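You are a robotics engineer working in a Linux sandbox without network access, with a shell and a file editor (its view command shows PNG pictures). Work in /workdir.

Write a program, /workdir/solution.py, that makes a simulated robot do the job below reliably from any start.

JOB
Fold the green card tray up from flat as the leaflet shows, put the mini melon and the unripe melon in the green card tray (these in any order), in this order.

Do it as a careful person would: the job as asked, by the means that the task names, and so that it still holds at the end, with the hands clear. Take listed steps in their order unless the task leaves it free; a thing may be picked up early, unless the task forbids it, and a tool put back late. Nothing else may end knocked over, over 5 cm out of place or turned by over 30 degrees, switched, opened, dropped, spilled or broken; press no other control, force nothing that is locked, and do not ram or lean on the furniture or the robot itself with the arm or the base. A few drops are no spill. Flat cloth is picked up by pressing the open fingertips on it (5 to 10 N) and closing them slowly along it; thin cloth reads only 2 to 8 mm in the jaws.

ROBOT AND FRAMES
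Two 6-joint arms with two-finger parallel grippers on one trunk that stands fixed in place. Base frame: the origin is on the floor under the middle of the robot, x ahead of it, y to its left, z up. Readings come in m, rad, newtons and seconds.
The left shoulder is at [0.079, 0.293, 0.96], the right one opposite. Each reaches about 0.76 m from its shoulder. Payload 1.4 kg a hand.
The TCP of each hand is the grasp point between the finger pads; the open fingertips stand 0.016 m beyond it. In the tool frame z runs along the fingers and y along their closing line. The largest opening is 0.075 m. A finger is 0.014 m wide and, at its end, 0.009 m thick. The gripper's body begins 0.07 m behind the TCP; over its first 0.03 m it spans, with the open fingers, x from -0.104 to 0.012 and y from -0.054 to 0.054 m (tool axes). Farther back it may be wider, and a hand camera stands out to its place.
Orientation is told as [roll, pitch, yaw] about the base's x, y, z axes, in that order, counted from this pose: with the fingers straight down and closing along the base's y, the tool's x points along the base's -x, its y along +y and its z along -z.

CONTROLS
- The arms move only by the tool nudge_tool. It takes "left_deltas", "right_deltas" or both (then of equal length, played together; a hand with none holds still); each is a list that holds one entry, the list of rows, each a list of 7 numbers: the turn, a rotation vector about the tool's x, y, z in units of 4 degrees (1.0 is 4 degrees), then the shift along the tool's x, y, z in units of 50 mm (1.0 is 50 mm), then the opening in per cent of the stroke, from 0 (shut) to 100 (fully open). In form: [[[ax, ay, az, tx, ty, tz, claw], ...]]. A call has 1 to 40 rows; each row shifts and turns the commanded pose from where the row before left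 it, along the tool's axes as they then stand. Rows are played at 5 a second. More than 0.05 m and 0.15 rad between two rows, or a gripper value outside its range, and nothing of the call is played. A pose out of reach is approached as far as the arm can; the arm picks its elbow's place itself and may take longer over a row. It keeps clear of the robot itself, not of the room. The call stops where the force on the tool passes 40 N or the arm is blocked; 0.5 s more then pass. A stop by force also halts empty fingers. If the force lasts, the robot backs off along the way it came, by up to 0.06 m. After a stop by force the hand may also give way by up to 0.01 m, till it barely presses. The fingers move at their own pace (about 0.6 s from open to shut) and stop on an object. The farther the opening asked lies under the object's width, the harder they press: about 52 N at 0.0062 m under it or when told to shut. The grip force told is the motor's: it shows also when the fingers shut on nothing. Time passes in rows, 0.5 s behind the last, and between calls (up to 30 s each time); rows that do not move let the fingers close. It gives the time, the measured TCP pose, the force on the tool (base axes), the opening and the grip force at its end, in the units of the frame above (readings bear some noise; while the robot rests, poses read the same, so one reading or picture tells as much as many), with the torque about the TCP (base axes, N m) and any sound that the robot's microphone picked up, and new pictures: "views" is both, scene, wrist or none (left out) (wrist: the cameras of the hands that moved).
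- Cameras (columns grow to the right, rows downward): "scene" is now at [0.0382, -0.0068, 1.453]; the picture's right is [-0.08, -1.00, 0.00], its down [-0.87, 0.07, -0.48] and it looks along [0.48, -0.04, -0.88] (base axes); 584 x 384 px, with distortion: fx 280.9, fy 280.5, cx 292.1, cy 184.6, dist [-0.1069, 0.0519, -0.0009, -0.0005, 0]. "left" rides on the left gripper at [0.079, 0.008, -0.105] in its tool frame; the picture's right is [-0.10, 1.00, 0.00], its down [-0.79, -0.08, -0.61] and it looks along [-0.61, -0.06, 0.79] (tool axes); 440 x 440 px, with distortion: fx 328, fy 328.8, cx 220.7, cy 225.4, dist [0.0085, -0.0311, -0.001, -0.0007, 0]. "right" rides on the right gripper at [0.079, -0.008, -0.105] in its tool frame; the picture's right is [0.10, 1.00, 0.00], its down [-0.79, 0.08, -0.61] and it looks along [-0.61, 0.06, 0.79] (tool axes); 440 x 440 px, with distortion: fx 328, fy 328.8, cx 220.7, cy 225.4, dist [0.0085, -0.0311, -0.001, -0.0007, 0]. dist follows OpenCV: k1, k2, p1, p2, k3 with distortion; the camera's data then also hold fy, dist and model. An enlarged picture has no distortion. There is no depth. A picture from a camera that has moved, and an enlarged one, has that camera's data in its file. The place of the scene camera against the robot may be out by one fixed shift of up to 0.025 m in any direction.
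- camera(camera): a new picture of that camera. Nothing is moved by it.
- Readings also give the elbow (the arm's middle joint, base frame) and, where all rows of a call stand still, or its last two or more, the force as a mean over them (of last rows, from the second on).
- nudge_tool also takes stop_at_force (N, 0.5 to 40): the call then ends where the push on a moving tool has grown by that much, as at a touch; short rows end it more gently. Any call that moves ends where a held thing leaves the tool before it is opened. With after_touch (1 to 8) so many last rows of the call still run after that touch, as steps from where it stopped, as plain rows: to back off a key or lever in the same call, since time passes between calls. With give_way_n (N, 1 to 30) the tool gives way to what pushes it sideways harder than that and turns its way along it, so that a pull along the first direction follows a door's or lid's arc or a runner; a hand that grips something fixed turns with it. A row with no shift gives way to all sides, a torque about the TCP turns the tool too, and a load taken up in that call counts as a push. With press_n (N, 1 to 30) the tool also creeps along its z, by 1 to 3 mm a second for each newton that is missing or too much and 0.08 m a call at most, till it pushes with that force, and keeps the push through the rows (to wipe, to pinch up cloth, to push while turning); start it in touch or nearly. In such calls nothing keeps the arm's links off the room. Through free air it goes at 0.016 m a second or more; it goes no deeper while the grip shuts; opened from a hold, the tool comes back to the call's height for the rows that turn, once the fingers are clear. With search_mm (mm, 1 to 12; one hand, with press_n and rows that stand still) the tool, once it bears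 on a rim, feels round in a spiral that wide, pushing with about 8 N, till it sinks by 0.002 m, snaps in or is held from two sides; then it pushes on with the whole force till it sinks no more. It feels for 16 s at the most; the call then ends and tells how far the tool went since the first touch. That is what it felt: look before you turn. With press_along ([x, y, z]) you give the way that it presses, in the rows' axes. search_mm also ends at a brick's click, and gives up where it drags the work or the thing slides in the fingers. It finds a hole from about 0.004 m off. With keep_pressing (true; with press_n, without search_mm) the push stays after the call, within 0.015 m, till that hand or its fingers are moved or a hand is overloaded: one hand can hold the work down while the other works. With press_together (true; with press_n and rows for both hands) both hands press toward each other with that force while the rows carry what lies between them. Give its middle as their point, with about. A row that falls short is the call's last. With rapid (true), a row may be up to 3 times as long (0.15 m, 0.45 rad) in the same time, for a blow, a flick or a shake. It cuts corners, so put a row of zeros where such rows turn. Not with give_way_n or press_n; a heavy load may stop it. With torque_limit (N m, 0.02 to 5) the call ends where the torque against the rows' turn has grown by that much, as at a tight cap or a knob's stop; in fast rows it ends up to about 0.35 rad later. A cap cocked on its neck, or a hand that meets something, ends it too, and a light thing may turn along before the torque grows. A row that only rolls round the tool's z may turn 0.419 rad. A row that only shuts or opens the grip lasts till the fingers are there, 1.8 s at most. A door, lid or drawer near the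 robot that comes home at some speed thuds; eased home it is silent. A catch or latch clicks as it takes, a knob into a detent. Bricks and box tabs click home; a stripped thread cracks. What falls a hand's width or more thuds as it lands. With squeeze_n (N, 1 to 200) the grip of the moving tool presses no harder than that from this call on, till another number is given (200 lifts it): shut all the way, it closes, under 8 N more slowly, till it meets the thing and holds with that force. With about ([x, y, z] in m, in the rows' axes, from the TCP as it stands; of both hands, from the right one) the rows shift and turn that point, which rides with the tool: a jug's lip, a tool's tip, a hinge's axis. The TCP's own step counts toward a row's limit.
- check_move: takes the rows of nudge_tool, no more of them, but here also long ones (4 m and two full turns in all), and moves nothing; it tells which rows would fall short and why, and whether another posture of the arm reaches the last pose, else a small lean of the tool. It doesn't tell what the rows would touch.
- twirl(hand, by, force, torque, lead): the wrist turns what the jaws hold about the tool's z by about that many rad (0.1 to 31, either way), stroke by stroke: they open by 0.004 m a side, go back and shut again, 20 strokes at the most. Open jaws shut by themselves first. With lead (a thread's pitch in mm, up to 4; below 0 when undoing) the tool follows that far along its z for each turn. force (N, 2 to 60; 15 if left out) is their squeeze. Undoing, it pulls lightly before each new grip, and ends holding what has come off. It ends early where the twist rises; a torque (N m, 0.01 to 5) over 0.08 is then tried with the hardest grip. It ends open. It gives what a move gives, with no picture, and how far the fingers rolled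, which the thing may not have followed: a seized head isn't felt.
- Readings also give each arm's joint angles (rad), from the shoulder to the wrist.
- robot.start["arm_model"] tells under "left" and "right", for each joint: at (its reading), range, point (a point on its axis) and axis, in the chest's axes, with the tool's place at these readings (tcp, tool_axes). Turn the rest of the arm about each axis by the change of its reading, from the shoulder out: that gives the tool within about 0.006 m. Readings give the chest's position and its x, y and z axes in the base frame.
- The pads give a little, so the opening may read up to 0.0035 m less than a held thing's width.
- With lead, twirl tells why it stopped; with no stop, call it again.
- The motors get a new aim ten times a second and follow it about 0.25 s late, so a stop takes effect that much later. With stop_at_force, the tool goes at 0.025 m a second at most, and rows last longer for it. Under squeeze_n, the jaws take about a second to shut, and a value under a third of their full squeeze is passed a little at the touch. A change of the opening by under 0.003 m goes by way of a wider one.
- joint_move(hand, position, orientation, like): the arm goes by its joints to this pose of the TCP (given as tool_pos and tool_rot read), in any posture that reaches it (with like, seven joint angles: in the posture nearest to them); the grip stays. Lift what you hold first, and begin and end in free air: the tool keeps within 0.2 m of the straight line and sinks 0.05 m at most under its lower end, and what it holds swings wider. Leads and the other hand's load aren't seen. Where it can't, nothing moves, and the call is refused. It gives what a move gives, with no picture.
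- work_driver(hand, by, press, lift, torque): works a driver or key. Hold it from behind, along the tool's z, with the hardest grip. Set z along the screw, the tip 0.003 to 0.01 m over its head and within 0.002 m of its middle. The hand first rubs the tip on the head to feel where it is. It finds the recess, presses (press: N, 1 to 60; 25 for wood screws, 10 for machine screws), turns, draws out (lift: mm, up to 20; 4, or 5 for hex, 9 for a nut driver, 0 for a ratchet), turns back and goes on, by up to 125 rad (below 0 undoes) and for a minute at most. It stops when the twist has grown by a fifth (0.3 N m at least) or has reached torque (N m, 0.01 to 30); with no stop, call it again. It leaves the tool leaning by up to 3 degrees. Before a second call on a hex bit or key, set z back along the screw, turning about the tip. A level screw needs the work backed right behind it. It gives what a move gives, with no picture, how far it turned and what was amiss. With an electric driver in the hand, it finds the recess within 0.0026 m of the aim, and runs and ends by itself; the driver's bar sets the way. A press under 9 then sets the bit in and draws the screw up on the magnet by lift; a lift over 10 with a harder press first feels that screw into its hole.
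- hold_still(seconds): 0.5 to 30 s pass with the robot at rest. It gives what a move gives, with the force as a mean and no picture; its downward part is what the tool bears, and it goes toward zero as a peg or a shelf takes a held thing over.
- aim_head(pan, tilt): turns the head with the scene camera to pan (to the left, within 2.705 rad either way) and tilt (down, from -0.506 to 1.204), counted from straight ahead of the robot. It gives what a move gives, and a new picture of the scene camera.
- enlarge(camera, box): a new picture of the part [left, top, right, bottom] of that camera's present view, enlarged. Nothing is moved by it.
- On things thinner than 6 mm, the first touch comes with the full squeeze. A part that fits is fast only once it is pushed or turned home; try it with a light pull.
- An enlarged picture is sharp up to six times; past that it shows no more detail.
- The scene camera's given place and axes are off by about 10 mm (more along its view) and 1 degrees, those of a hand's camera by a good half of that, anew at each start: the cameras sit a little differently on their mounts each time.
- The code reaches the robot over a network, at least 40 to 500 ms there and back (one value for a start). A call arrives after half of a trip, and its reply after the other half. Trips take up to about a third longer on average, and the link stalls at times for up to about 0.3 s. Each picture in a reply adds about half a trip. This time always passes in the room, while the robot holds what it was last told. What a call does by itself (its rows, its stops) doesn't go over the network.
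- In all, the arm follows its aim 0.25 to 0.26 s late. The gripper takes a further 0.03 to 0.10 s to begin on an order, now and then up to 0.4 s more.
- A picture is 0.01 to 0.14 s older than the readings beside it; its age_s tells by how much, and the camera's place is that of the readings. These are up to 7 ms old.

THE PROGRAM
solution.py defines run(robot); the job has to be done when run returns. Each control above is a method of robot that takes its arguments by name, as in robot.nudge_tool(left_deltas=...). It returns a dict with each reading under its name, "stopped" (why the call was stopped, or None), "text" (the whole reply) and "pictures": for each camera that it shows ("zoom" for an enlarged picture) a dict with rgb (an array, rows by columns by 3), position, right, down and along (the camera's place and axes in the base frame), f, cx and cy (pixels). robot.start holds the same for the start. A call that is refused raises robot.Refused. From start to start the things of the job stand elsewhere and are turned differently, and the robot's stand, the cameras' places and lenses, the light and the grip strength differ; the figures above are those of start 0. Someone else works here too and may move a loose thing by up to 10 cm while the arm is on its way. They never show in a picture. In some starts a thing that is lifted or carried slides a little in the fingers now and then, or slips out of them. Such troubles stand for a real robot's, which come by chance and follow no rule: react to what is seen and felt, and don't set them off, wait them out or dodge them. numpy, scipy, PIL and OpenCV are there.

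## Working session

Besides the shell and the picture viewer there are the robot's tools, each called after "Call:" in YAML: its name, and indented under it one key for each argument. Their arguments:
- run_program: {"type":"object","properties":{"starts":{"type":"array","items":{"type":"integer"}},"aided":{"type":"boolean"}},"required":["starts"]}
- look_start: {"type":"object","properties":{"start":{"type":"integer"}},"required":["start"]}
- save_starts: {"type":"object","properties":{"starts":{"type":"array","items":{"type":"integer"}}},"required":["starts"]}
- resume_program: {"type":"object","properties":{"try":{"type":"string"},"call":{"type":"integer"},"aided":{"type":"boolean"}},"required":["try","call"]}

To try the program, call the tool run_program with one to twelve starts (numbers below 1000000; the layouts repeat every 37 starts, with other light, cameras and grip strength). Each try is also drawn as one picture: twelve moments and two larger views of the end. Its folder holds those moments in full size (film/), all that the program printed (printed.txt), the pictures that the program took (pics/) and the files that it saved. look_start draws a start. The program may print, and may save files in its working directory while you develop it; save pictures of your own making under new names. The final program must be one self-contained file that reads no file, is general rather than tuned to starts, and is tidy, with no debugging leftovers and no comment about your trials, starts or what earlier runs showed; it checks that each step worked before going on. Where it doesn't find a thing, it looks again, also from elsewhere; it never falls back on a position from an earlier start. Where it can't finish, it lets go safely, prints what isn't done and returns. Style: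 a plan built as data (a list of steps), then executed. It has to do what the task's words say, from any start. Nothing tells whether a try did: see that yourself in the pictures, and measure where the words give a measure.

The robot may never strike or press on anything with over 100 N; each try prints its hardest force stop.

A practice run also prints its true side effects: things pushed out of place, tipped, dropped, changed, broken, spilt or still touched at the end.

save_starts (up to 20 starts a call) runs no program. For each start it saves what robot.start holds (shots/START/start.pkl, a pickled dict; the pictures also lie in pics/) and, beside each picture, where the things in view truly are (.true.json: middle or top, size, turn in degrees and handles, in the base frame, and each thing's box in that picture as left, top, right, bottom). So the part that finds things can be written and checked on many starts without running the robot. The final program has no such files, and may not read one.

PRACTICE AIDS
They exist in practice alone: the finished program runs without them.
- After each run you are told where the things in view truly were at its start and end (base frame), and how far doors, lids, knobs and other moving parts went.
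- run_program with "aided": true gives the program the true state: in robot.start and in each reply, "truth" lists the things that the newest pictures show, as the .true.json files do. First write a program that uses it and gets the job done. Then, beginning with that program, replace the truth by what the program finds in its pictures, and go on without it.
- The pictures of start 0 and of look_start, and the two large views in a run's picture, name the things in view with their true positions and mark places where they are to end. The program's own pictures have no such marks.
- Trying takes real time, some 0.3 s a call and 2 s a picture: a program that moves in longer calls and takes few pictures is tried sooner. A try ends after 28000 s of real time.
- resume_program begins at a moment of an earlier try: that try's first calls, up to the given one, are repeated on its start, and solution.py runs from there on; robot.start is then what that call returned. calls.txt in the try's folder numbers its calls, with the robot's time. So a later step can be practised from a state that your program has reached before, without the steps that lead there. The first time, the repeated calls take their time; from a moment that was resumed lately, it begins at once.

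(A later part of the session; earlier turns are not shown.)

```bash
cd /workdir && cat src/d_plan.py
```

```text
# ------------------------------------------------------------------ strokes, and postures for them

DEPTH = 0.015  # how far a fingertip reaches past the edge of the card that it pushes
ARM_GAP = 0.04  # by the balls; any nearer and the robot holds its arms apart
SHOULDER_PLATE = np.array([[-0.2, -0.45, 0.84], [0.165, 0.45, 0.895]])
MELON_LONG, MELON_WIDE = 0.0395, 0.027  # half axes
EAR_AIM, ROLLED, ROLLED_BEFORE = 158, 152, 88  # degrees
SPARE_WAYPOINTS = 4
NO_SHIFT = [(np.zeros(3), 0)]
LEADING_ROLLS = [(90, 0), (120, 0.1), (150, 0.1), (180, 0), (210, 0.1), (240, 0.1), (270, 0)]


@dataclass
class Waypoint:
    """Where the shut fingertips meet the card, the way they lead, and their push on it."""
    point: np.ndarray
    lead: np.ndarray = field(default_factory=lambda: np.zeros(3))
    force: np.ndarray = field(default_factory=lambda: np.zeros(3))

    def pose(self, R):
        return touching(self.point, R, self.lead, 2 * FINGER_THICKNESS)


@dataclass
class Pinch(Waypoint):
    """The same for one finger, while the other stands so far outward, to back a wall from outside."""
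    span: float = 0.0

    def pose(self, R):
        finger, outward = touching(self.point, R, self.lead, FINGER_THICKNESS), -self.lead
        across = R[..., 1] * each(np.sign(R[..., 1] @ outward))
        pad = finger.tip + across * FINGER_THICKNESS / 2
        corner = FINGER_WIDTH / 2 * np.abs(R[..., 0] @ outward) + DEPTH * np.maximum(R[..., 2] @ outward, 0)
        opening = np.clip((self.span + corner - (pad - self.point) @ outward) / (across @ outward), 0, FULL_OPENING)
        return Pose(finger.p + across * each(FINGER_THICKNESS + opening) / 2, R, opening)


@dataclass
class Grip(Waypoint):
    """The jaws round a point, or so far short of it; what they hold has turned by spin since the stroke began."""
    opening: float = 0.0
    short: float = 0.0
    spin: float = 0.0

    def pose(self, R):
        R = turn(UP * self.spin) @ R
        return Pose(self.point - R[..., 2] * self.short, R, np.full(R.shape[:-2], self.opening))


@dataclass
class Grasp(Grip):
    """The same round a melon with this long axis. A lower finger passes close by it, to keep off the ground."""
    axis: np.ndarray = None

    def pose(self, R):
        width = 2 * np.sqrt(MELON_WIDE ** 2 + (MELON_LONG ** 2 - MELON_WIDE ** 2) * (R[..., 1] @ self.axis) ** 2)
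        bias = np.maximum((self.opening - width) / 2 - 0.005, 0) * np.clip(R[..., 2, 1] / 0.6, -1, 1)
        return Pose(super().pose(R).p + R[..., 1] * each(bias), R, np.maximum(self.opening, width))


@dataclass
class Stroke:
    """One push on a panel, and the ways to set the hand for it, each a list of (choice, cost).

    Shifts move the whole path; leans tilt the top of the hand outward and sideways; rolls turn its camera
    side from outward, in degrees. The hand keeps clear of the trays, but for the panels that it touches.
    The toll is a further cost, of the tool's axes; the slack is the reach that the arm should have to spare.
    """
    path: list
    outward: np.ndarray
    shifts: list
    back_leans: list
    side_leans: list
    rolls: list
    trays: list
    touches: tuple = ()
    margin: float = 0.002
    toll: Callable = lambda R: 0
    slack: float = 0.015

    def options(self):
        choices = list(product(self.shifts, self.back_leans, self.side_leans, self.rolls))
        shift, back, side, roll = (np.array([choice[k][0] for choice in choices]) for k in range(4))
        along, roll = np.cross(UP, self.outward), each(np.radians(roll))
        R = axes(-UP - each(back) * self.outward - each(side) * along, self.outward * np.cos(roll) + along * np.sin(roll))
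        return R, shift, np.array([sum(cost for _, cost in choice) for choice in choices], float) + self.toll(R)


@dataclass
class Posture:
    """An arm's way to do a stroke: the tool's axes, and the shift of the path."""
    arm: str
    R: np.ndarray
    shift: np.ndarray
    path: list

    def shifted(self, by):
        return replace(self, shift=self.shift + by)

    def pose(self, index):
        return self.path[index].pose(self.R).shifted(self.shift)

    def ends(self):
        return [self.pose(0), self.pose(-1)]

    def aims(self):
        return [pushing(self.arm, self.pose(index), way.force) for index, way in enumerate(self.path)]


def both_ways(*choices):
    return sorted({(s * value, cost) for value, cost in choices for s in SIDES})


def along_hinge(outward, *choices):
    return [(np.cross(UP, outward) * place, cost) for place, cost in both_ways(*choices)]


def hold_down(tray, spots, toward, trays):
    """The holding hand presses on the floor, best pointing a little toward the other hand's push."""
    return Stroke([Waypoint(tray.at(0, 0, CARD))], -toward, [(tray.way(u, v), cost) for u, v, cost in spots],
                  [(0.22, 0), (0.1, 0.5), (-0.05, 1.2)], both_ways((0, 0), (0.15, 0.3)),
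                  [(roll, 0) for roll in range(0, 360, 30)], trays, margin=0.016)


def wall_hold(tray, side, trays):
    spots = [(u, -v * side, 8 * v) for u in (-0.085, -0.045, 0.0, 0.045, 0.085) for v in (0.0, 0.013, 0.026)]
    return hold_down(tray, spots, tray.way(0, side), trays)


def end_hold(tray, end, trays):
    """The hand may lean far out of the other's way, and come nearer to the other end once that is closed."""
    hold = hold_down(tray, [(-end * u, 0, 60 * u * u) for u in (0, 0.04, 0.08)], tray.way(end, 0), trays)
    return replace(hold, back_leans=[*hold.back_leans, (0.33, 1.6)], margin=0.011 if tray.degrees("inner", -end) > 160 else hold.margin)


def floor_slide(points, shifts):
    """The fingertips on the floor draw the flat tray along. The soft wrist trails, so they are sent a little farther."""
    path = [Waypoint(point) for point in (*points, points[-1] + 0.024 * unit(points[-1] - points[-2]))]
    return Stroke(path, unit(points[-1] - points[0]), shifts, [(0, 0.1), (0.14, 0), (0.27, 0.4), (-0.12, 0.7)],
                  both_ways((0, 0), (0.14, 0.2), (0.27, 0.6)), [(roll, 0) for roll in range(0, 360, 45)], [])


def floor_drag(tray, goal):
    return floor_slide(np.linspace(tray.at(0, 0, CARD), goal.at(0, 0, CARD), 4), [(tray.way(u, 0), abs(u) * 4) for u in (-0.08, -0.04, 0, 0.04, 0.08)])


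def floor_swing(tray, pivot, spin):
    """One hand alone cannot turn the flat tray; it takes one end of the floor round while the other hand pins the other."""
    return floor_slide([tray.swung(pivot, t * spin).at(-pivot, 0, CARD) for t in np.linspace(0, 1, 6)], NO_SHIFT)


def wall_carry(tray, goal, side):
    """The jaws on a standing wall slide and turn the tray; they lean inward, which leaves the crease as it is."""
    path = [Grip(tray.toward(goal, t).at(0, side * HALF_WIDTH, WALL - 0.006), spin=t * (goal.yaw - tray.yaw), opening=0.04)
            for t in np.linspace(0, 1, 9)]
    return Stroke(path, tray.way(0, side), NO_SHIFT, [(-0.08, 0), (-0.16, 0.4)], both_ways((0, 0), (0.2, 0.1), (0.4, 0.4)),
                  [(90, 0), (270, 0)], [])


def edge_lift(tray, crease, inland):
    """The first lift of a flat panel. The fingertips press level on its cut edge, about as hard as would buckle it,
    so that little friction is needed to carry the edge up. They need either table under them or none near."""
    kind, side = crease
    if kind == "wall":
        outward, hinge, reach, presses, top = tray.way(0, side), tray.at(0, side * HALF_WIDTH), WALL, [12, 12.5, 12, 9], 50
        shifts, touches, care = along_hinge(outward, (0, 0), (0.025, 0), (0.05, 0), (0.08, 0)), (crease,), 1
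    else:
        outward, hinge, reach, presses, top = tray.way(side, 0), tray.at(side * HALF_LENGTH, 0), OUTER + STRIP + INNER, [9, 5, 4, 4], 40
        shifts, touches, care = along_hinge(outward, (0, 0)), (("inner", side), ("outer", side)), 0.2
    shifts = [(shift, care * np.interp(inland(hinge + reach * outward + shift), [-0.04, -0.02, 0.01, 0.02, 0.035], [1.3, 3, 3, 0.8, 0]))
              for shift, _ in shifts]
    path = [Waypoint(hinge + reach * outward * np.cos(a) + UP * (reach * np.sin(a) - np.interp(a, [0.3, 1.0], [0, 0.008])), -outward,
                     UP * np.interp(a, [0, 0.15], [0, 1.5]) - outward * np.interp(a, [0, 0.35, 0.6, 1.0], presses))
            for a in np.radians(np.linspace(0, top, 13))]
    return Stroke(path, outward, shifts, [(-0.1, 0), (-0.2, 0.8)], both_ways((0, 0), (0.13, 0.2), (0.26, 0.6)),
                  [(90, 0), (270, 0)], [tray], touches)


def wall_fold(tray, side):
    """A long wall is pushed up and on over, nearly onto the floor; the last waypoints are to spare."""
    outward, hinge, first, path = tray.way(0, side), tray.at(0, side * HALF_WIDTH), tray.angles["wall", side], []
    for a in (*np.linspace(first, np.radians(148), 20), *np.radians(148 + 4 * np.arange(1, SPARE_WAYPOINTS + 1))):
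        if a < np.pi / 2:
            out, height = WALL * np.cos(a) + CARD / 2 * np.sin(a), max(0.002, WALL * np.sin(a) - np.interp(a, [1.1, 1.5], [0.018, DEPTH]))
        else:
            out, height = (WALL - DEPTH) * np.cos(a) + CARD / 2 * np.sin(a), (WALL - DEPTH) * np.sin(a) + CARD / 2 * (1 - np.cos(a))
        edgewise, across = np.interp(a, [0.6, 1.2], [7, 0]), np.interp(a - first, [0, 0.3], [0, 7])
        force = UP * (across * np.cos(a) - edgewise * np.sin(a)) - outward * (edgewise * np.cos(a) + across * np.sin(a))
        path.append(Waypoint(hinge + outward * out + UP * height, -outward, force))
    return Stroke(path, outward, along_hinge(outward, (0, 0), (0.035, 0), (0.07, 0), (0.1, 0.2)),
                  [(0.24, 0), (0.1, 0), (-0.05, 0.2), (-0.18, 0.6)], both_ways((0, 0), (0.2, 0.1), (0.4, 0.5)), LEADING_ROLLS,
                  [tray, *(tray.folded({("wall", side): np.radians(angle)}) for angle in (90, 120, 150))], (("wall", side), ("ear", -1, side), ("ear", 1, side)),
                  toll=lambda R: 16 * np.maximum(overhang(R, -outward) - 0.03, 0) ** 2)


def ear_turn(tray, end, side):
    """An ear is taken nearly onto its long wall; one that was there before and sprang back too far is taken farther.
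    The push begins low and far out, or the wall would tip and dig the ear into the flap."""
    crease, path = ("ear", end, side), []
    first = tray.degrees(*crease)
    last = EAR_AIM if first < 45 else min(EAR_AIM + (85 - first) / KEPT_SHARE, 168)
    for angle in np.linspace(first, last, int(abs(last - first) / 8) + 3):
        radius, height = (np.interp(angle, [20, 90], values) for values in ([0.05, 0.04], [0.032, 0.047]))
        hinge, away, rising, _ = tray.folded({crease: np.radians(angle)}).panels()[crease]
        lead = unit(np.cross(UP, away)) * -end * side
        path.append(Waypoint(hinge + away * radius + rising * height - lead * CARD / 2, lead, lead * np.interp(angle - first, [0, 23], [0, 3])))
    return Stroke(path, tray.way(end, 0), NO_SHIFT, both_ways((0, 0), (0.17, 0.1), (0.34, 0.4)),
                  [(0, 0), (end * side * 0.17, 0.3), (end * side * 0.34, 1.0)],
                  [(180 - end * side * twist, abs(twist - 10) / 40) for twist in (-30, -15, 0, 15, 30, 45)], [tray], (crease, ("wall", side)))


def wall_nudge(tray, side):
    """A long wall that has sagged is pushed upright, till its ears touch the floor."""
    outward, hinge = tray.way(0, side), tray.at(0, side * HALF_WIDTH, CARD / 2)
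    path = [Waypoint(hinge + (WALL - DEPTH) * UP * np.sin(a) + outward * (WALL * np.cos(a) + CARD / 2), -outward, -outward * push)
            for a, push in np.linspace((tray.angles["wall", side], 0), (np.radians(95), 3), 5)]
    return Stroke(path, outward, along_hinge(outward, (0.03, 0), (0.065, 0), (0.1, 0)), both_ways((0, 0), (0.17, 0.1), (0.34, 0.4)),
                  both_ways((0, 0), (0.2, 0.1), (0.4, 0.5)), LEADING_ROLLS, [tray], (("wall", side), ("ear", -1, side), ("ear", 1, side)))


def flap_raise(tray, end):
    """An end flap is pushed up by its free edge until the outer wall stands against the ears."""
    outward, hinge, path = tray.way(end, 0), tray.at(end * HALF_LENGTH, 0), []
    first = np.array([tray.angles["outer", end], tray.angles["inner", end]])
    last = np.array([np.radians(92), max(first[1], np.radians(35))])
    for t in np.linspace(0, 1, 20):
        outer, inner = first + t * (last - first)
        start, rising, _, _ = tray.folded({("outer", end): outer, ("inner", end): inner}).panels()["inner", end]
        edge = start + INNER * rising
        out, height = (edge - hinge) @ outward, edge[2] - TABLE - 0.017
        if rising @ outward < 0:
            out -= 0.017 * (rising @ outward) / rising[2]
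        path.append(Waypoint(hinge + outward * (out + CARD / 2) + UP * max(height, 0.0), -outward,
                             outward * -np.interp(t, [0, 0.15, 0.6], [2, 4.5, 2.5])))
    return Stroke(path, outward, NO_SHIFT, [(0.2, 0), (0.08, 0), (-0.05, 0.2), (-0.18, 0.7)],
                  both_ways((0, 0), (0.2, 0.1), (0.4, 0.5)), LEADING_ROLLS,
                  [tray, tray.folded({("outer", end): last[0], ("inner", end): last[1]})],
                  (("outer", end), ("strip", end), ("inner", end)), toll=lambda R: 6 * np.maximum(overhang(R, -outward) - 0.03, 0) ** 2)


def roll_path(tray, end):
    """With open jaws: one finger rolls the inner wall over the ears and most of the way down, the other backs the outer wall."""
    outward, hinge, path = tray.way(end, 0), tray.at(end * HALF_LENGTH, 0), []
    first = tray.angles["outer", end], tray.angles["inner", end]
    standing = np.radians(92), max(first[1], np.radians(35))
    for outer, inner in np.vstack([np.linspace(first, standing, 8, endpoint=False), np.linspace(standing, np.radians([90, ROLLED]), 21)]):
        start, rising, _, _ = tray.folded({("outer", end): outer, ("inner", end): inner}).panels()["inner", end]
        slope = outer + inner
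        face = outward * np.sin(slope) - UP * np.cos(slope)
        point = start + rising * INNER + face * CARD / 2 - (UP if slope < np.pi / 2 else rising) * 0.016
        if slope > np.pi:
            point = point - outward * FINGER_THICKNESS - rising * np.interp(np.degrees(slope), [200, 242], [FINGER_THICKNESS, -0.003])
        span = (hinge - point) @ outward + CARD / 2 + np.interp(slope, np.radians([120, 192, 215]), [0.1, 0.04, 0])
        path.append(Pinch(point, -outward, -face * np.interp(slope, [sum(first), 2.0, 3.3, 3.8], [0, 3, 5, 0]), span))
    return path


def straddle_path(tray, end):
    """For a flap that has been rolled before: the jaws come down astride it, the outer finger stands it up,
    and the inner one draws the free edge down by friction."""
    outward, hinge = tray.way(end, 0), tray.at(end * HALF_LENGTH, 0)
    first_outer, first_inner = tray.angles["outer", end], tray.angles["inner", end]

    def extent(outer, inner):
        """How far outward the top of the outer wall and the free edge are, and how high that edge."""
        start, rising, _, _ = tray.folded({("outer", end): outer, ("inner", end): inner}).panels()["inner", end]
        edge = start + rising * INNER - hinge
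        return OUTER * np.cos(outer) + CARD / 2, edge @ outward - CARD / 2, edge[2]

    def jaws(outside, inside, height):
        return Grip(hinge + outward * (outside + inside) / 2 + UP * (height + FINGERTIP[2]), opening=outside - inside)

    top, edge, _ = extent(first_outer, first_inner)
    opening, edge_height = min(top - edge + 0.028, FULL_OPENING), extent(np.pi / 2, first_inner)[2]
    heights = [np.clip(edge_height - 0.013, 0.024, OUTER * np.sin(outer) - 0.009) for outer in (first_outer, np.pi / 2)]
    path = [jaws((top + edge + opening) / 2, (top + edge - opening) / 2, heights[0])]
    for outer, height in np.linspace((first_outer, heights[0]), (np.radians(92), heights[1]), 6)[1:]:
        top, edge, _ = extent(outer, first_inner)
        path.append(jaws(top, max(top - opening, edge - 0.01), height))
    for inner in np.arange(first_inner, np.radians(ROLLED - 8), 0.09):
        top, edge, height = extent(np.pi / 2, inner)
        path += [jaws(top, edge + 0.005, max(height - edge_height + heights[1], 0.012))] * (1 + 2 * (inner == first_inner))
    return path + [jaws(CARD / 2, -0.028, 0.024)] * 2


def flap_roll(tray, end):
    afresh = tray.degrees("inner", end) < ROLLED_BEFORE
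    return Stroke((roll_path if afresh else straddle_path)(tray, end), tray.way(end, 0), NO_SHIFT,
                  [(0, 0), (-0.08, 0.6), (0.08, 0.6), (0.16, 1.6)], both_ways((0, 0), (0.17, 0.1), (0.34, 0.5)),
                  [(90, 0), (270, 0)], [tray.folded({("outer", end): np.pi / 2, ("inner", end): np.pi})],
                  (("outer", end), ("strip", end), ("inner", end), ("ear", end, -1), ("ear", end, 1)))


def melon_grasp(melon, arm, short, like=None):
    """The jaws close across a melon. The hand leans, and stops short of its middle, as far as the reach requires."""
    axis, outward = heading(melon.yaw), unit((melon.centre - ARM_BASE[arm]) * [1, 1, 0])
    path = [Grasp(melon.centre + UP * 0.002, opening=opening, short=short + more, axis=axis)
            for more, opening in (*((more, FULL_OPENING) for more in (0.1, 0.055, 0.028, 0)), (0, 0))]

    def toll(R):
        return (R[..., 1] @ axis / 0.4) ** 2 + (short / 0.012) ** 2 + (0 if like is None else 5 * (3 - (R * like).sum((1, 2))))

    return Stroke(path, outward, NO_SHIFT, [(-np.tan(tilt), tilt ** 2) for tilt in np.radians([0, 12, 22, 30, 36, 41, 45, 48, 51, 54, 57, 60])],
                  both_ways((0, 0), (0.25, 0.1), (0.5, 0.4)), [(roll, 0) for roll in range(0, 360, 12)], [], toll=toll, slack=0.0005)


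def melon_roll(melon, arm):
    """A melon that is too far for a good grip is rolled nearer under the shut fingertips."""
    across = heading(melon.yaw + np.pi / 2)
    across = across * np.sign(across @ (melon.centre - ARM_BASE[arm]))
    path = [Waypoint(melon.centre + across * out + UP * (MELON_WIDE + up), force=-UP * push)
            for out, up, push in ((0.007, 0.018, 0), (0.007, -0.001, 1), (0.007, -0.001, 3), (-0.014, 0, 3), (-0.035, -0.002, 3), (-0.035, 0.02, 0))]
    return Stroke(path, unit((melon.centre - ARM_BASE[arm]) * [1, 1, 0]), NO_SHIFT, [(-np.tan(tilt), tilt) for tilt in np.radians(np.arange(30, 77, 4))],
                  [(0, 0)], [(90, 0), (180, 0), (270, 0)], [], slack=0.002)


def melon_lay(tray, melon, held, cost):
    """A held melon is laid about level, where and as it is to lie."""
    path = [Grip(melon.centre, opening=held.width + 0.014, short=held.short + more) for more in (0.05, 0)]
    leans = [(-np.tan(held.pitch + tilt), toll) for tilt, toll in both_ways((0, 0), (0.2, 0.2), (0.4, 0.7), (0.6, 1.5)) if abs(held.pitch + tilt) < 1.2]
    return Stroke(path, heading(melon.yaw), [(np.zeros(3), cost)], leans, both_ways((0, 0), (0.2, 0.3)), [(0, 0)], [tray], margin=0.008, slack=0.008)


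@dataclass
class Held:
    """A melon in the jaws: how far beyond the TCP it is, and the pitch of its long axis from the tool's x toward z."""
    name: str
    arm: str
    width: float
    short: float
    pitch: float


@dataclass
class Leaflet:
    """The leaflet, leaning back from the middle of its foot."""
    foot: np.ndarray
    back: np.ndarray

    def room_for(self, balls):
        d = balls[..., :3] - self.foot
        behind, beside, height = d @ self.back, np.abs(d @ np.cross(UP, self.back)) - 0.21, d[..., 2]
        before = np.maximum.reduce([height * 0.588 - behind * 0.809, height - 0.265, behind - 0.2, -behind])
        return np.where(np.minimum(before, beside) > 0, np.hypot(before, beside), np.maximum(before, beside)) - balls[..., 3]


@dataclass
class Melon:
    """A melon's middle, and the direction of its long axis."""
    centre: np.ndarray
    yaw: float

    def balls(self, count=3):
        along = np.linspace(-1, 1, count)
        radii = MELON_WIDE - 0.0015 * along ** 2
        return np.column_stack([self.centre + each(along * (MELON_LONG - radii[0])) * heading(self.yaw), radii])

    def room_for(self, balls):
        return np.min([length(balls[..., :3] - own[:3]) - own[3] for own in self.balls()], 0) - balls[..., 3]


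@dataclass
class Ground:
    """What a melon lies on, for fingertips that may just graze it."""
    height: float

    def room_for(self, balls):
        return 2 * (balls[..., 2] - balls[..., 3] - self.height)


def room_in_scene(balls, obstacles):
    """The least gap of an arm to the table, the robot's shoulder plate and the things that stand about."""
    body, hand = balls[..., FINGERS_END:, :], balls[..., :HAND_END + 6, :]
    plate = length(hand[..., :3] - np.clip(hand[..., :3], *SHOULDER_PLATE)) - hand[..., 3] - 0.015
    gaps = [body[..., 2] - body[..., 3] - TABLE, plate, *(thing.room_for(balls) for thing in obstacles)]
    return np.min([gap.min(-1) for gap in gaps], 0)


class Postures:
    """All the ways in which an arm can do a stroke, the cheapest first; tight spots add to the cost."""

    def __init__(self, arm, stroke, obstacles):
        R, shift, cost = stroke.options()
        self.arm, self.path = arm, stroke.path
        self.keys = [self.path[i] for i in np.unique(np.linspace(0, len(self.path) - 1, 5).round().astype(int))]
        poses = [key.pose(R).shifted(shift) for key in self.keys]
        q = np.stack([joints_for(arm, pose) for pose in poses], 1)
        aims = np.stack([pushing_joints(arm, pose, key.force) for pose, key in zip(poses, self.keys)], 1)
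        above = np.stack([joints_for(arm, poses[i].shifted(UP * up - self.keys[i].lead * 0.015)) for i, up in ((-1, 0.04), (0, 0.04), (0, 0.085))], 1)
        above[:, 2] = np.where(np.isnan(above[:, 2]).any(1)[:, None], above[:, 1], above[:, 2])
        room = joint_room(np.hstack([q, aims, above[:, :2]])).min(1)
        openings = np.stack([pose.opening for pose in poses + poses[:1] * 2], 1)
        R, shift, cost, q, aims, openings, room = (values[room > 0.03] for values in (R, shift, cost, q, np.hstack([aims, above[:, 1:]]), openings, room))
        balls = arm_balls(arm, q, openings[:, :-2])
        clear = room_in_scene(balls, obstacles).min(1)
        card = np.ones(len(cost))
        for tray in stroke.trays:
            card = np.minimum(card, tray.room_for(balls[..., :HAND_END, :], ("floor", *stroke.touches)).min((1, 2)))
        cost += 4 * np.maximum(0.25 - room, 0) + 50 * np.maximum(0.03 - clear, 0) + 100 * np.maximum(stroke.margin - card, 0)
        cost += np.interp(spare_reach(q).min(1) / stroke.slack, [0.15, 0.6, 1.3], [3, 0.8, 0])
        order = [i for i in np.argsort(cost) if clear[i] > 0.008 and card[i] > stroke.margin - 0.006]
        self.R, self.shift, self.cost = R[order], shift[order], cost[order]
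        self.balls = arm_balls(arm, aims[order], openings[order])

    def __len__(self):
        return len(self.cost)

    def __getitem__(self, i):
        return Posture(self.arm, self.R[i], self.shift[i], self.path)

    def best_beside(self, spots, balls, costs, gap=ARM_GAP):
        """The best of these postures beside any of some arms that hold the tray at spots, as (cost, hold, posture).
        Twisting the tray about the spot costs, and so does crowding: the two balls that come nearest in the best pair
        so far are tried on all pairs, till the best one has no nearer balls."""
        twist = np.max([np.abs(np.cross(key.point + self.shift - spots[:, None], key.force)[..., 2]) for key in self.keys], 0)
        costs, own = each(costs) + self.cost + 3 * twist ** 2, self.balls.reshape(len(self), -1, 4)
        spare = np.full(costs.shape, 0.014)
        while (spare > 0).any():
            totals = np.where(spare > 0, costs + 30 * (0.014 - spare), np.inf)
            hold, posture = np.unravel_index(totals.argmin(), totals.shape)
            gaps = ball_gaps(balls[hold], own[posture]) - gap
            if gaps.min() > spare[hold, posture] - 1e-4:
                return totals[hold, posture], hold, posture
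            theirs, ours = np.unravel_index(gaps.argmin(), gaps.shape)
            spare = np.minimum(spare, ball_gaps(balls[:, theirs], own[:, ours]) - gap)
        return np.inf, None, None


def plan_hold(holding, stroke, obstacles):
    """The cost of the best way for one arm to hold the tray while the other does a stroke, and that hold."""
    best = np.inf, None
    for arm in ARMS:
        if (postures := Postures(arm, stroke, obstacles)) and postures.cost[0] < best[0] and (holds := Postures(OTHER[arm], holding, obstacles)):
            cost, index, _ = postures.best_beside(holds.path[0].point + holds.shift, holds.balls[:, 0], holds.cost)
            if cost < best[0]:
                best = cost, holds[index]
    return best


def plan_alone(choices, obstacles):
    """The cost of the best of some (arm, stroke) choices, for an arm that works alone, and its posture."""
    options = [postures for arm, stroke in choices if (postures := Postures(arm, stroke, obstacles))]
    return min(((postures.cost[0], postures[0]) for postures in options), key=lambda option: option[0], default=(np.inf, None))
```

```bash
cd /workdir && sed -n 1,330p src/f_steps.py
```

```text
# ------------------------------------------------------------------ doing the steps

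PIN_FORCE, DRAG_FORCE, FOLD_FORCE, RIM_FORCE = 6, 10, 16, 18
LIGHT_SQUEEZE, MELON_SQUEEZE, FULL_SQUEEZE = 14, 22, 200
TAB_SQUEEZES = [(FULL_SQUEEZE, 14, 14), (24, 12, 16), (FULL_SQUEEZE, 8, 14), (FULL_SQUEEZE, 16, 12), (34, 10, 16)]  # a pinch, then two slides
CREASE_SECONDS, LOOKOUT, PIVOT = 8, 0.15, 0.095
ALL_WAYS = unit(np.array([way for way in product((-1, 0, 1), (-1, 0, 1), (0, 1)) if any(way)]))
PARKED = {arm: np.array([swing, -0.05, 1.45, 1.4, np.pi / 2, 0.0]) for arm, swing in zip(ARMS, (-0.4, 0.05))}


class Moved(StepFailed):
    """A thing is no longer where the stroke was planned for."""


def parked(arm, swing=None):
    """A pose high up and out of the way. The right arm stays in front of its shoulder: the table may end at a wall there."""
    return chain(arm, PARKED[arm] if swing is None else np.array([swing, *PARKED[arm][1:]]), FULL_OPENING)[0]


class Job:
    """What is known of the table, and the actions of which the steps are made."""

    def __init__(self, robot):
        self.rig = Rig(robot)
        self.eyes = Eyes(self.rig)
        self.tray, self.leaflet, self.melons, self.support = None, None, {}, None
        self.holder, self.hold_force, self.held = None, 0, None
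        self.clicks, self.grips, self.rolls = Counter(), Counter(), Counter()

    def obstacles(self, but=None):
        return [self.leaflet, *(melon for name, melon in self.melons.items() if name != but)]

    # ---- looking

    def sweep(self, arm, swings=(0.05, 0.4, 0.75)):
        """A hand's views of the table from high above it, and its poses for them."""
        views, poses = [], []
        for swing in swings:
            self.travel(arm, parked(arm, swing))
            views.append(self.eyes.hand(arm))
            poses.append(self.rig.pose(arm))
        self.travel(arm, parked(arm))
        return views, poses

    def park(self, arms=ARMS):
        for arm in sorted(arms, key=lambda arm: -self.rig.pose(arm).tip[2]):
            if length(self.rig.pose(arm).p - parked(arm).p) > 0.02 and not self.holds(arm):
                self.travel(arm, parked(arm))

    def survey(self):
        """Finds the tray, the leaflet and the melons."""
        for arm in ARMS:
            self.rise(arm, 0.12)
        self.park()
        for swings in ((0.05, 0.4, 0.75), (0.2, 0.55, 0.9)):
            arms, hands = zip(*((arm, view) for arm in ARMS for view in self.eyes.learn_mount(arm, *self.sweep(arm, swings))))
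            if seen := self.eyes.calibrate(arms, hands):
                break
        else:
            raise StepFailed("the flat tray is not seen")
        views = [self.eyes.scene(), *seen.views[1:]]
        self.tray, self.leaflet = seen.tray, find_leaflet(views)
        self.note_melons(views)
        foot = [self.leaflet.foot + np.cross(UP, self.leaflet.back) * 0.2 * side for side in SIDES]
        rests = [melon.centre + heading(angle) * 0.04 for melon in self.melons.values() for angle in np.arange(8) * np.pi / 4]
        behind = [self.tray.at(end * 0.1, HALF_WIDTH + WALL + 0.04) for end in SIDES]
        self.support = cv2.convexHull(np.float32([*self.tray.corners(), *behind, *foot, *rests])[:, :2].copy())

    def inland(self, point):
        """How far a point lies within the part of the table that is known to be there: all between the things on it."""
        return cv2.pointPolygonTest(self.support, numbers(point[:2]), True)

    def note_melons(self, views):
        """Notes each melon as the surest of these views shows it, and tells which were seen."""
        sights = sorted(((share / (0.005 + view.doubt[3] * length(melon.centre - view.position)), name, melon) for view in views
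                         for name, (melon, share) in find_melons(view).items()), key=lambda sight: sight[0])
        seen = {name: melon for _, name, melon in sights}
        self.melons.update(seen)
        return set(seen)

    def find_melon(self, name):
        """Looks for a melon with the arms out of the way: by the scene camera, then by each hand."""
        self.melons.pop(name, None)
        self.park()
        if name not in self.note_melons([self.eyes.scene()]) and not any(name in self.note_melons(self.sweep(arm)[0]) for arm in ARMS):
            raise StepFailed(f"the {name} is not seen")

    def look(self, arms, creases=(), search=False):
        """Brings the tray up to date; gives how far these hands truly are from where they read."""
        seen = self.eyes.sight(self.tray, arms, creases, search)
        if seen.share < 0.4:
            raise StepFailed("the tray is not seen clearly")
        self.tray = seen.tray
        return [view.error[:3] for view in seen.views[1:]]

    def lookout(self, arm, pose):
        """The pose above this one from which the hand's camera sees the most, as far as the other arm leaves room."""
        way = raised(arm, joints_for(arm, pose), TABLE + LOOKOUT)
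        clear = [*(self.room_at(arm, np.array(way), FULL_OPENING)[2:] > 0.012), False]
        return chain(arm, way[min(1 + clear.index(False), len(way) - 1)], FULL_OPENING)[0]

    def line_up(self, posture, stroke_of):
        """Looks at the tray from above a stroke, and fits the posture to where the hand sees it."""
        arm, planned = posture.arm, self.tray
        lookout = self.lookout(arm, posture.pose(0))
        if self.held:
            self.travel(arm, lookout.opened(0.0), 0.13)
        else:
            self.travel(arm, lookout)
        error, = self.look([arm])
        if self.tray.distance_to(planned) > 0.02:
            raise Moved("the tray has moved")
        if not self.held:
            self.rig.move(arm, [lookout.opened(float(posture.pose(0).opening))] * 2)
        return replace(posture, shift=posture.shift - error, path=stroke_of(self.tray).path)

    def look_back(self, arm, creases=(), search=False):
        """Looks at the tray from above the place where a hand has just worked."""
        self.travel(arm, self.lookout(arm, self.rig.pose(arm)).opened(self.rig.told[arm].opening))
        self.look([arm], creases, search)

    # ---- getting about

    def room_at(self, arm, q, opening):
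        """An arm's least gap, at each of these joint angles, to the other arm and the things that stand about."""
        balls = arm_balls(arm, q, opening)
        return np.minimum(gap_between(balls, self.rig.balls(OTHER[arm])) - 0.022, room_in_scene(balls, self.obstacles() if self.leaflet else []))

    def room_over_tray(self, arm, q, opening):
        return self.tray.room_for(arm_balls(arm, q, opening)).min(-1) - 0.01 if self.tray else np.ones(q.shape[:-1])

    def way_out(self, arm, q, opening):
        """Joint angles on the way from a tight spot into free air, each step the one that gains the most room."""
        way, best = [q], -np.inf
        while len(way) < 14:
            options = joints_for(arm, chain(arm, way[-1])[0].shifted(0.015 * ALL_WAYS))
            options = np.vstack([options, way[-1] + 0.04 * np.eye(6)[:3], way[-1] - 0.04 * np.eye(6)[:3]])
            options = options[joint_room(options) >= min(joint_room(q), 0.03)]
            merit = sum(-np.exp(-room(arm, options, opening) / 0.01) for room in (self.room_at, self.room_over_tray))
            if not len(options) or merit.max() <= best or best > -0.003:
                break
            way.append(options[merit.argmax()])
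            best = merit.max()
        return way

    def travel(self, arm, goal, least_height=0.0):
        """Brings a hand through free air to a pose, by the first of several ways that keeps clear of everything."""
        rig = self.rig
        rig.resettle(arm)
        start, best, most = rig.told[arm], None, -np.inf
        opening = max(rig.pose(arm).opening, goal.opening)
        ends = rig.joints(arm), joints_for(arm, goal)
        if joint_room(ends[1]) < -0.02:
            raise StepFailed(f"a pose is out of the {arm} arm's reach")
        enough = min(0.015, *self.room_at(arm, np.array(ends), opening) - 0.002)
        for tight, share, height in product((False, True), (0, 0.5, 1), (least_height, 0.16, 0.23, 0.3)):
            if not share and height == least_height:
                exits = [self.way_out(arm, q, opening) if tight else [q] for q in ends]
            out, back = (way[:-1] + raised(arm, way[-1], TABLE + height) for way in exits)
            middle = (out[-1] + back[-1]) / 2
            across = [out[-1], *([middle + share * (PARKED[arm] - middle)] if share else []), back[-1]]
            way = joint_way([*out[:-1], *across, *back[-2::-1]])
            room = min(self.room_at(arm, way, opening).min(), self.room_over_tray(arm, joint_way(across), opening).min())
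            if room > most:
                best, most = way, room
            if room >= enough:
                break
        if most < min(enough, 0.002):
            self.note(f"NOWAY {most:.3f} {enough:.3f} {self.room_at(arm, np.array(ends), opening)} {np.round(ends, 2).tolist()} {rig.joints(OTHER[arm]).round(2)}", arm)
            raise StepFailed(f"the {arm} arm has no clear way")
        openings = np.linspace(start.opening, goal.opening, len(best))
        rig.move(arm, [chain(arm, q, opening)[0] for q, opening in zip(best[1:-1], openings[1:])] + [goal])
        if rig.astray(arm) and length(rig.pose(arm).p - goal.p) < 0.04:
            rig.resettle(arm)
            rig.move(arm, [goal])
        if length(rig.pose(arm).p - goal.p) > 0.015:
            raise StepFailed(f"the {arm} hand did not get where it was sent")

    def descend(self, arm, goal):
        """From a lookout, straight down to a pose."""
        way = raised(arm, joints_for(arm, goal), self.rig.told[arm].tip[2] - 0.03)
        if joint_room(way[0]) < -0.02:
            raise StepFailed(f"a pose is out of the {arm} arm's reach")
        self.rig.move(arm, [chain(arm, q, goal.opening)[0] for q in way[::-1]])
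        if length(self.rig.pose(arm).p - goal.p) > 0.012:
            raise StepFailed(f"the {arm} hand did not get down to its place")

    def rise(self, arm, by):
        """Straight up, as far as the other arm leaves room."""
        pose, opening = self.rig.pose(arm), self.rig.told[arm].opening
        way = np.array(raised(arm, self.rig.joints(arm), pose.tip[2] + by))
        gaps = gap_between(arm_balls(arm, way, opening), self.rig.balls(OTHER[arm]))
        count = [*(gaps[1:] > min(gaps[0], ARM_GAP - 0.01)), False].index(False)
        self.rig.move(arm, [chain(arm, q, opening)[0] for q in way[1:count + 1]], step=0.02)

    def make_way(self, arm, poses, gap=0.1):
        """Takes the other arm off if it is near one of these poses of a hand, or the way up from them."""
        other = OTHER[arm]
        way = np.array([q for pose in poses for q in raised(arm, joints_for(arm, pose), TABLE + LOOKOUT)])
        if gap_between(arm_balls(arm, way, FULL_OPENING), self.rig.balls(other)).min() < gap:
            self.park([other])

    def let_go(self):
        if arm := self.holder:
            self.make_way(arm, [self.rig.pose(arm)], 0.07)
            self.holder = None
            self.rise(arm, 0.09)

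    def back_off(self):
        """After trouble: frees both hands, the upper one first, and takes them out of the way, but for one with a melon."""
        rig, self.holder = self.rig, None
        arms = sorted(ARMS, key=lambda arm: -rig.pose(arm).tip[2])
        for arm in arms:
            pose = rig.pose(arm)
            rig.told[arm] = pose.opened(0.0 if self.holds(arm) else min(pose.opening + 0.015 * (pose.opening > 0.001), FULL_OPENING))
            rig.unsure.add(arm)
            with suppress(StepFailed):
                rig.move(arm, [rig.told[arm]] * 2)
                self.rise(arm, TABLE + 0.12 - pose.tip[2])
        for arm in arms * 2:
            with suppress(StepFailed):
                self.park([arm])

    # ---- a place at which the arms can work

    def effort(self, steps, tray, limit=np.inf):
        """The cost of doing the steps in turn, beginning with this tray, the first counting most; it gives up above the limit."""
        total = 0.0
        for number, step in enumerate(steps):
            stroke = step.stroke(tray)
            total += min(plan_hold(step.hold(tray, stroke.trays), stroke, self.obstacles())[0], 7) ** 2 / (1 + number)
            if total > limit:
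                break
            tray = tray.folded({crease: np.radians(angle) for crease, angle in step.result.items()})
        return total

    def may_stand(self, tray):
        """Whether the middle of the floor lies where there is surely table, and the card keeps clear of the other things."""
        if any(self.inland(tray.at(end * 0.1, side * 0.03)) < 0 for end, side in product(SIDES, SIDES)):
            return False
        rooms = []
        for share in (0, 0.5, 1):
            corners = np.pad(self.tray.toward(tray, share).corners(), ((0, 0), (0, 1)))
            rooms.append(min(thing.room_for(corners).min() - 0.025 * (thing is not self.leaflet) for thing in self.obstacles()))
        return min(rooms) >= min(rooms[0], 0.02) - 0.002

    def handles(self):
        return [side for side in SIDES if self.tray.degrees("wall", side) > 70]

    def better_place(self, steps):
        """If the arms cannot do the first of these steps well where the tray is, a better place for all of them."""
        tray, goal = self.tray, None
        if (first := self.effort(steps[:1], tray)) < 2.7 ** 2:
            return None
        least = self.effort(steps, tray) - 3
        grid, handy = np.arange(-0.18, 0.19, 0.03), PLACE_FOR_ENDS if len(self.handles()) == 2 else PLACE_FOR_WALLS
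        spins = np.radians(np.arange(-60, 61, 10) if self.handles() else [-45, -25, 0, 25, 45])
        places = [Tray(tray.x + x, tray.y + y, tray.yaw + spin, tray.angles) for x, y, spin in product(grid, grid, spins)]
        places.sort(key=lambda place: place.distance_to(handy) + 0.5 * place.distance_to(tray))
        better = (place for place in islice(filter(self.moves_to, places), 120) if self.effort(steps[:1], place) < first - 1)
        for place in islice(better, 20):
            toll = 20 * place.distance_to(tray) + len(self.moves_to(place)) - 1
            if (effort := self.effort(steps, place, least - toll) + toll) < least:
                least, goal = effort, place
        return goal

    def moves_to(self, goal):
        """The moves, if there are any, that take the tray to a place. A flat tray is first slid, then swung."""
        spin = goal.yaw - self.tray.yaw
        if not self.may_stand(goal):
            return []
        if self.handles() or not spin:
            return [partial(self.drag, goal)]
        for pivot in (PIVOT, -PIVOT):
            start = goal.swung(pivot, -spin)
            if self.may_stand(start) and self.effort([swing_step(pivot, spin)], start) < 3 ** 2:
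                return [partial(self.drag, start), partial(self.swing, pivot, spin)]
        return []

    def make_room(self, steps):
        for _ in range(3):
            if not (goal := self.better_place(steps)):
                return
            for move in self.moves_to(goal):
                move()

    def slide(self, posture):
        """Presses the fingertips on the floor and takes them along a stroke."""
        rig, arm, poses = self.rig, posture.arm, [posture.pose(index) for index in range(len(posture.path))]
        self.descend(arm, poses[0].shifted(UP * 0.016))
        rig.move(arm, [poses[0].shifted(-UP * 0.002)], step=0.009)
        rig.play(arm, [pose.shifted(-UP * 0.002) for pose in [poses[0]] * 4 + poses], step=0.012,
                 press_n=DRAG_FORCE, press_along=numbers(-posture.R[2]))
        rig.unsure.add(arm)
        self.rise(arm, 0.04)

    def swing(self, pivot, spin):
        """Turns the flat tray about one end of its floor."""
        self.let_go()
        self.slide(posture := self.get_set(swing_step(pivot, spin)))
        self.tray = self.tray.swung(pivot, spin)
        self.look_back(posture.arm, search=True)
        self.let_go()

    def drag(self, goal):
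        """Slides the tray to a place, or as far toward it as one arm can."""
        rig, handles = self.rig, self.handles()
        if self.tray.distance_to(goal) < 0.015:
            return
        self.let_go()
        for share in (1, 0.6, 0.3):
            near = self.tray.toward(goal, share)
            makers = [partial(wall_carry, goal=near, side=side) for side in handles] or [partial(floor_drag, goal=near)]
            (_, posture), maker = min(((plan_alone([(arm, maker(self.tray)) for arm in ARMS], self.obstacles()), maker) for maker in makers),
                                      key=lambda option: option[0][0])
            if posture:
                break
        else:
            raise StepFailed("no arm can slide the tray")
        self.make_way(posture.arm, posture.ends())
        arm, posture = posture.arm, self.line_up(posture, maker)
        if handles:
            poses = [posture.pose(index) for index in range(len(posture.path))]
            self.descend(arm, poses[0])
            rig.move(arm, [poses[0].opened(0.0)] * 3, squeeze_n=LIGHT_SQUEEZE)
            rig.move(arm, [pose.opened(0.0) for pose in poses], step=0.015)
            rig.move(arm, [poses[-1]] * 2, squeeze_n=FULL_SQUEEZE)
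            self.rise(arm, 0.04)
        else:
            self.slide(posture)
```

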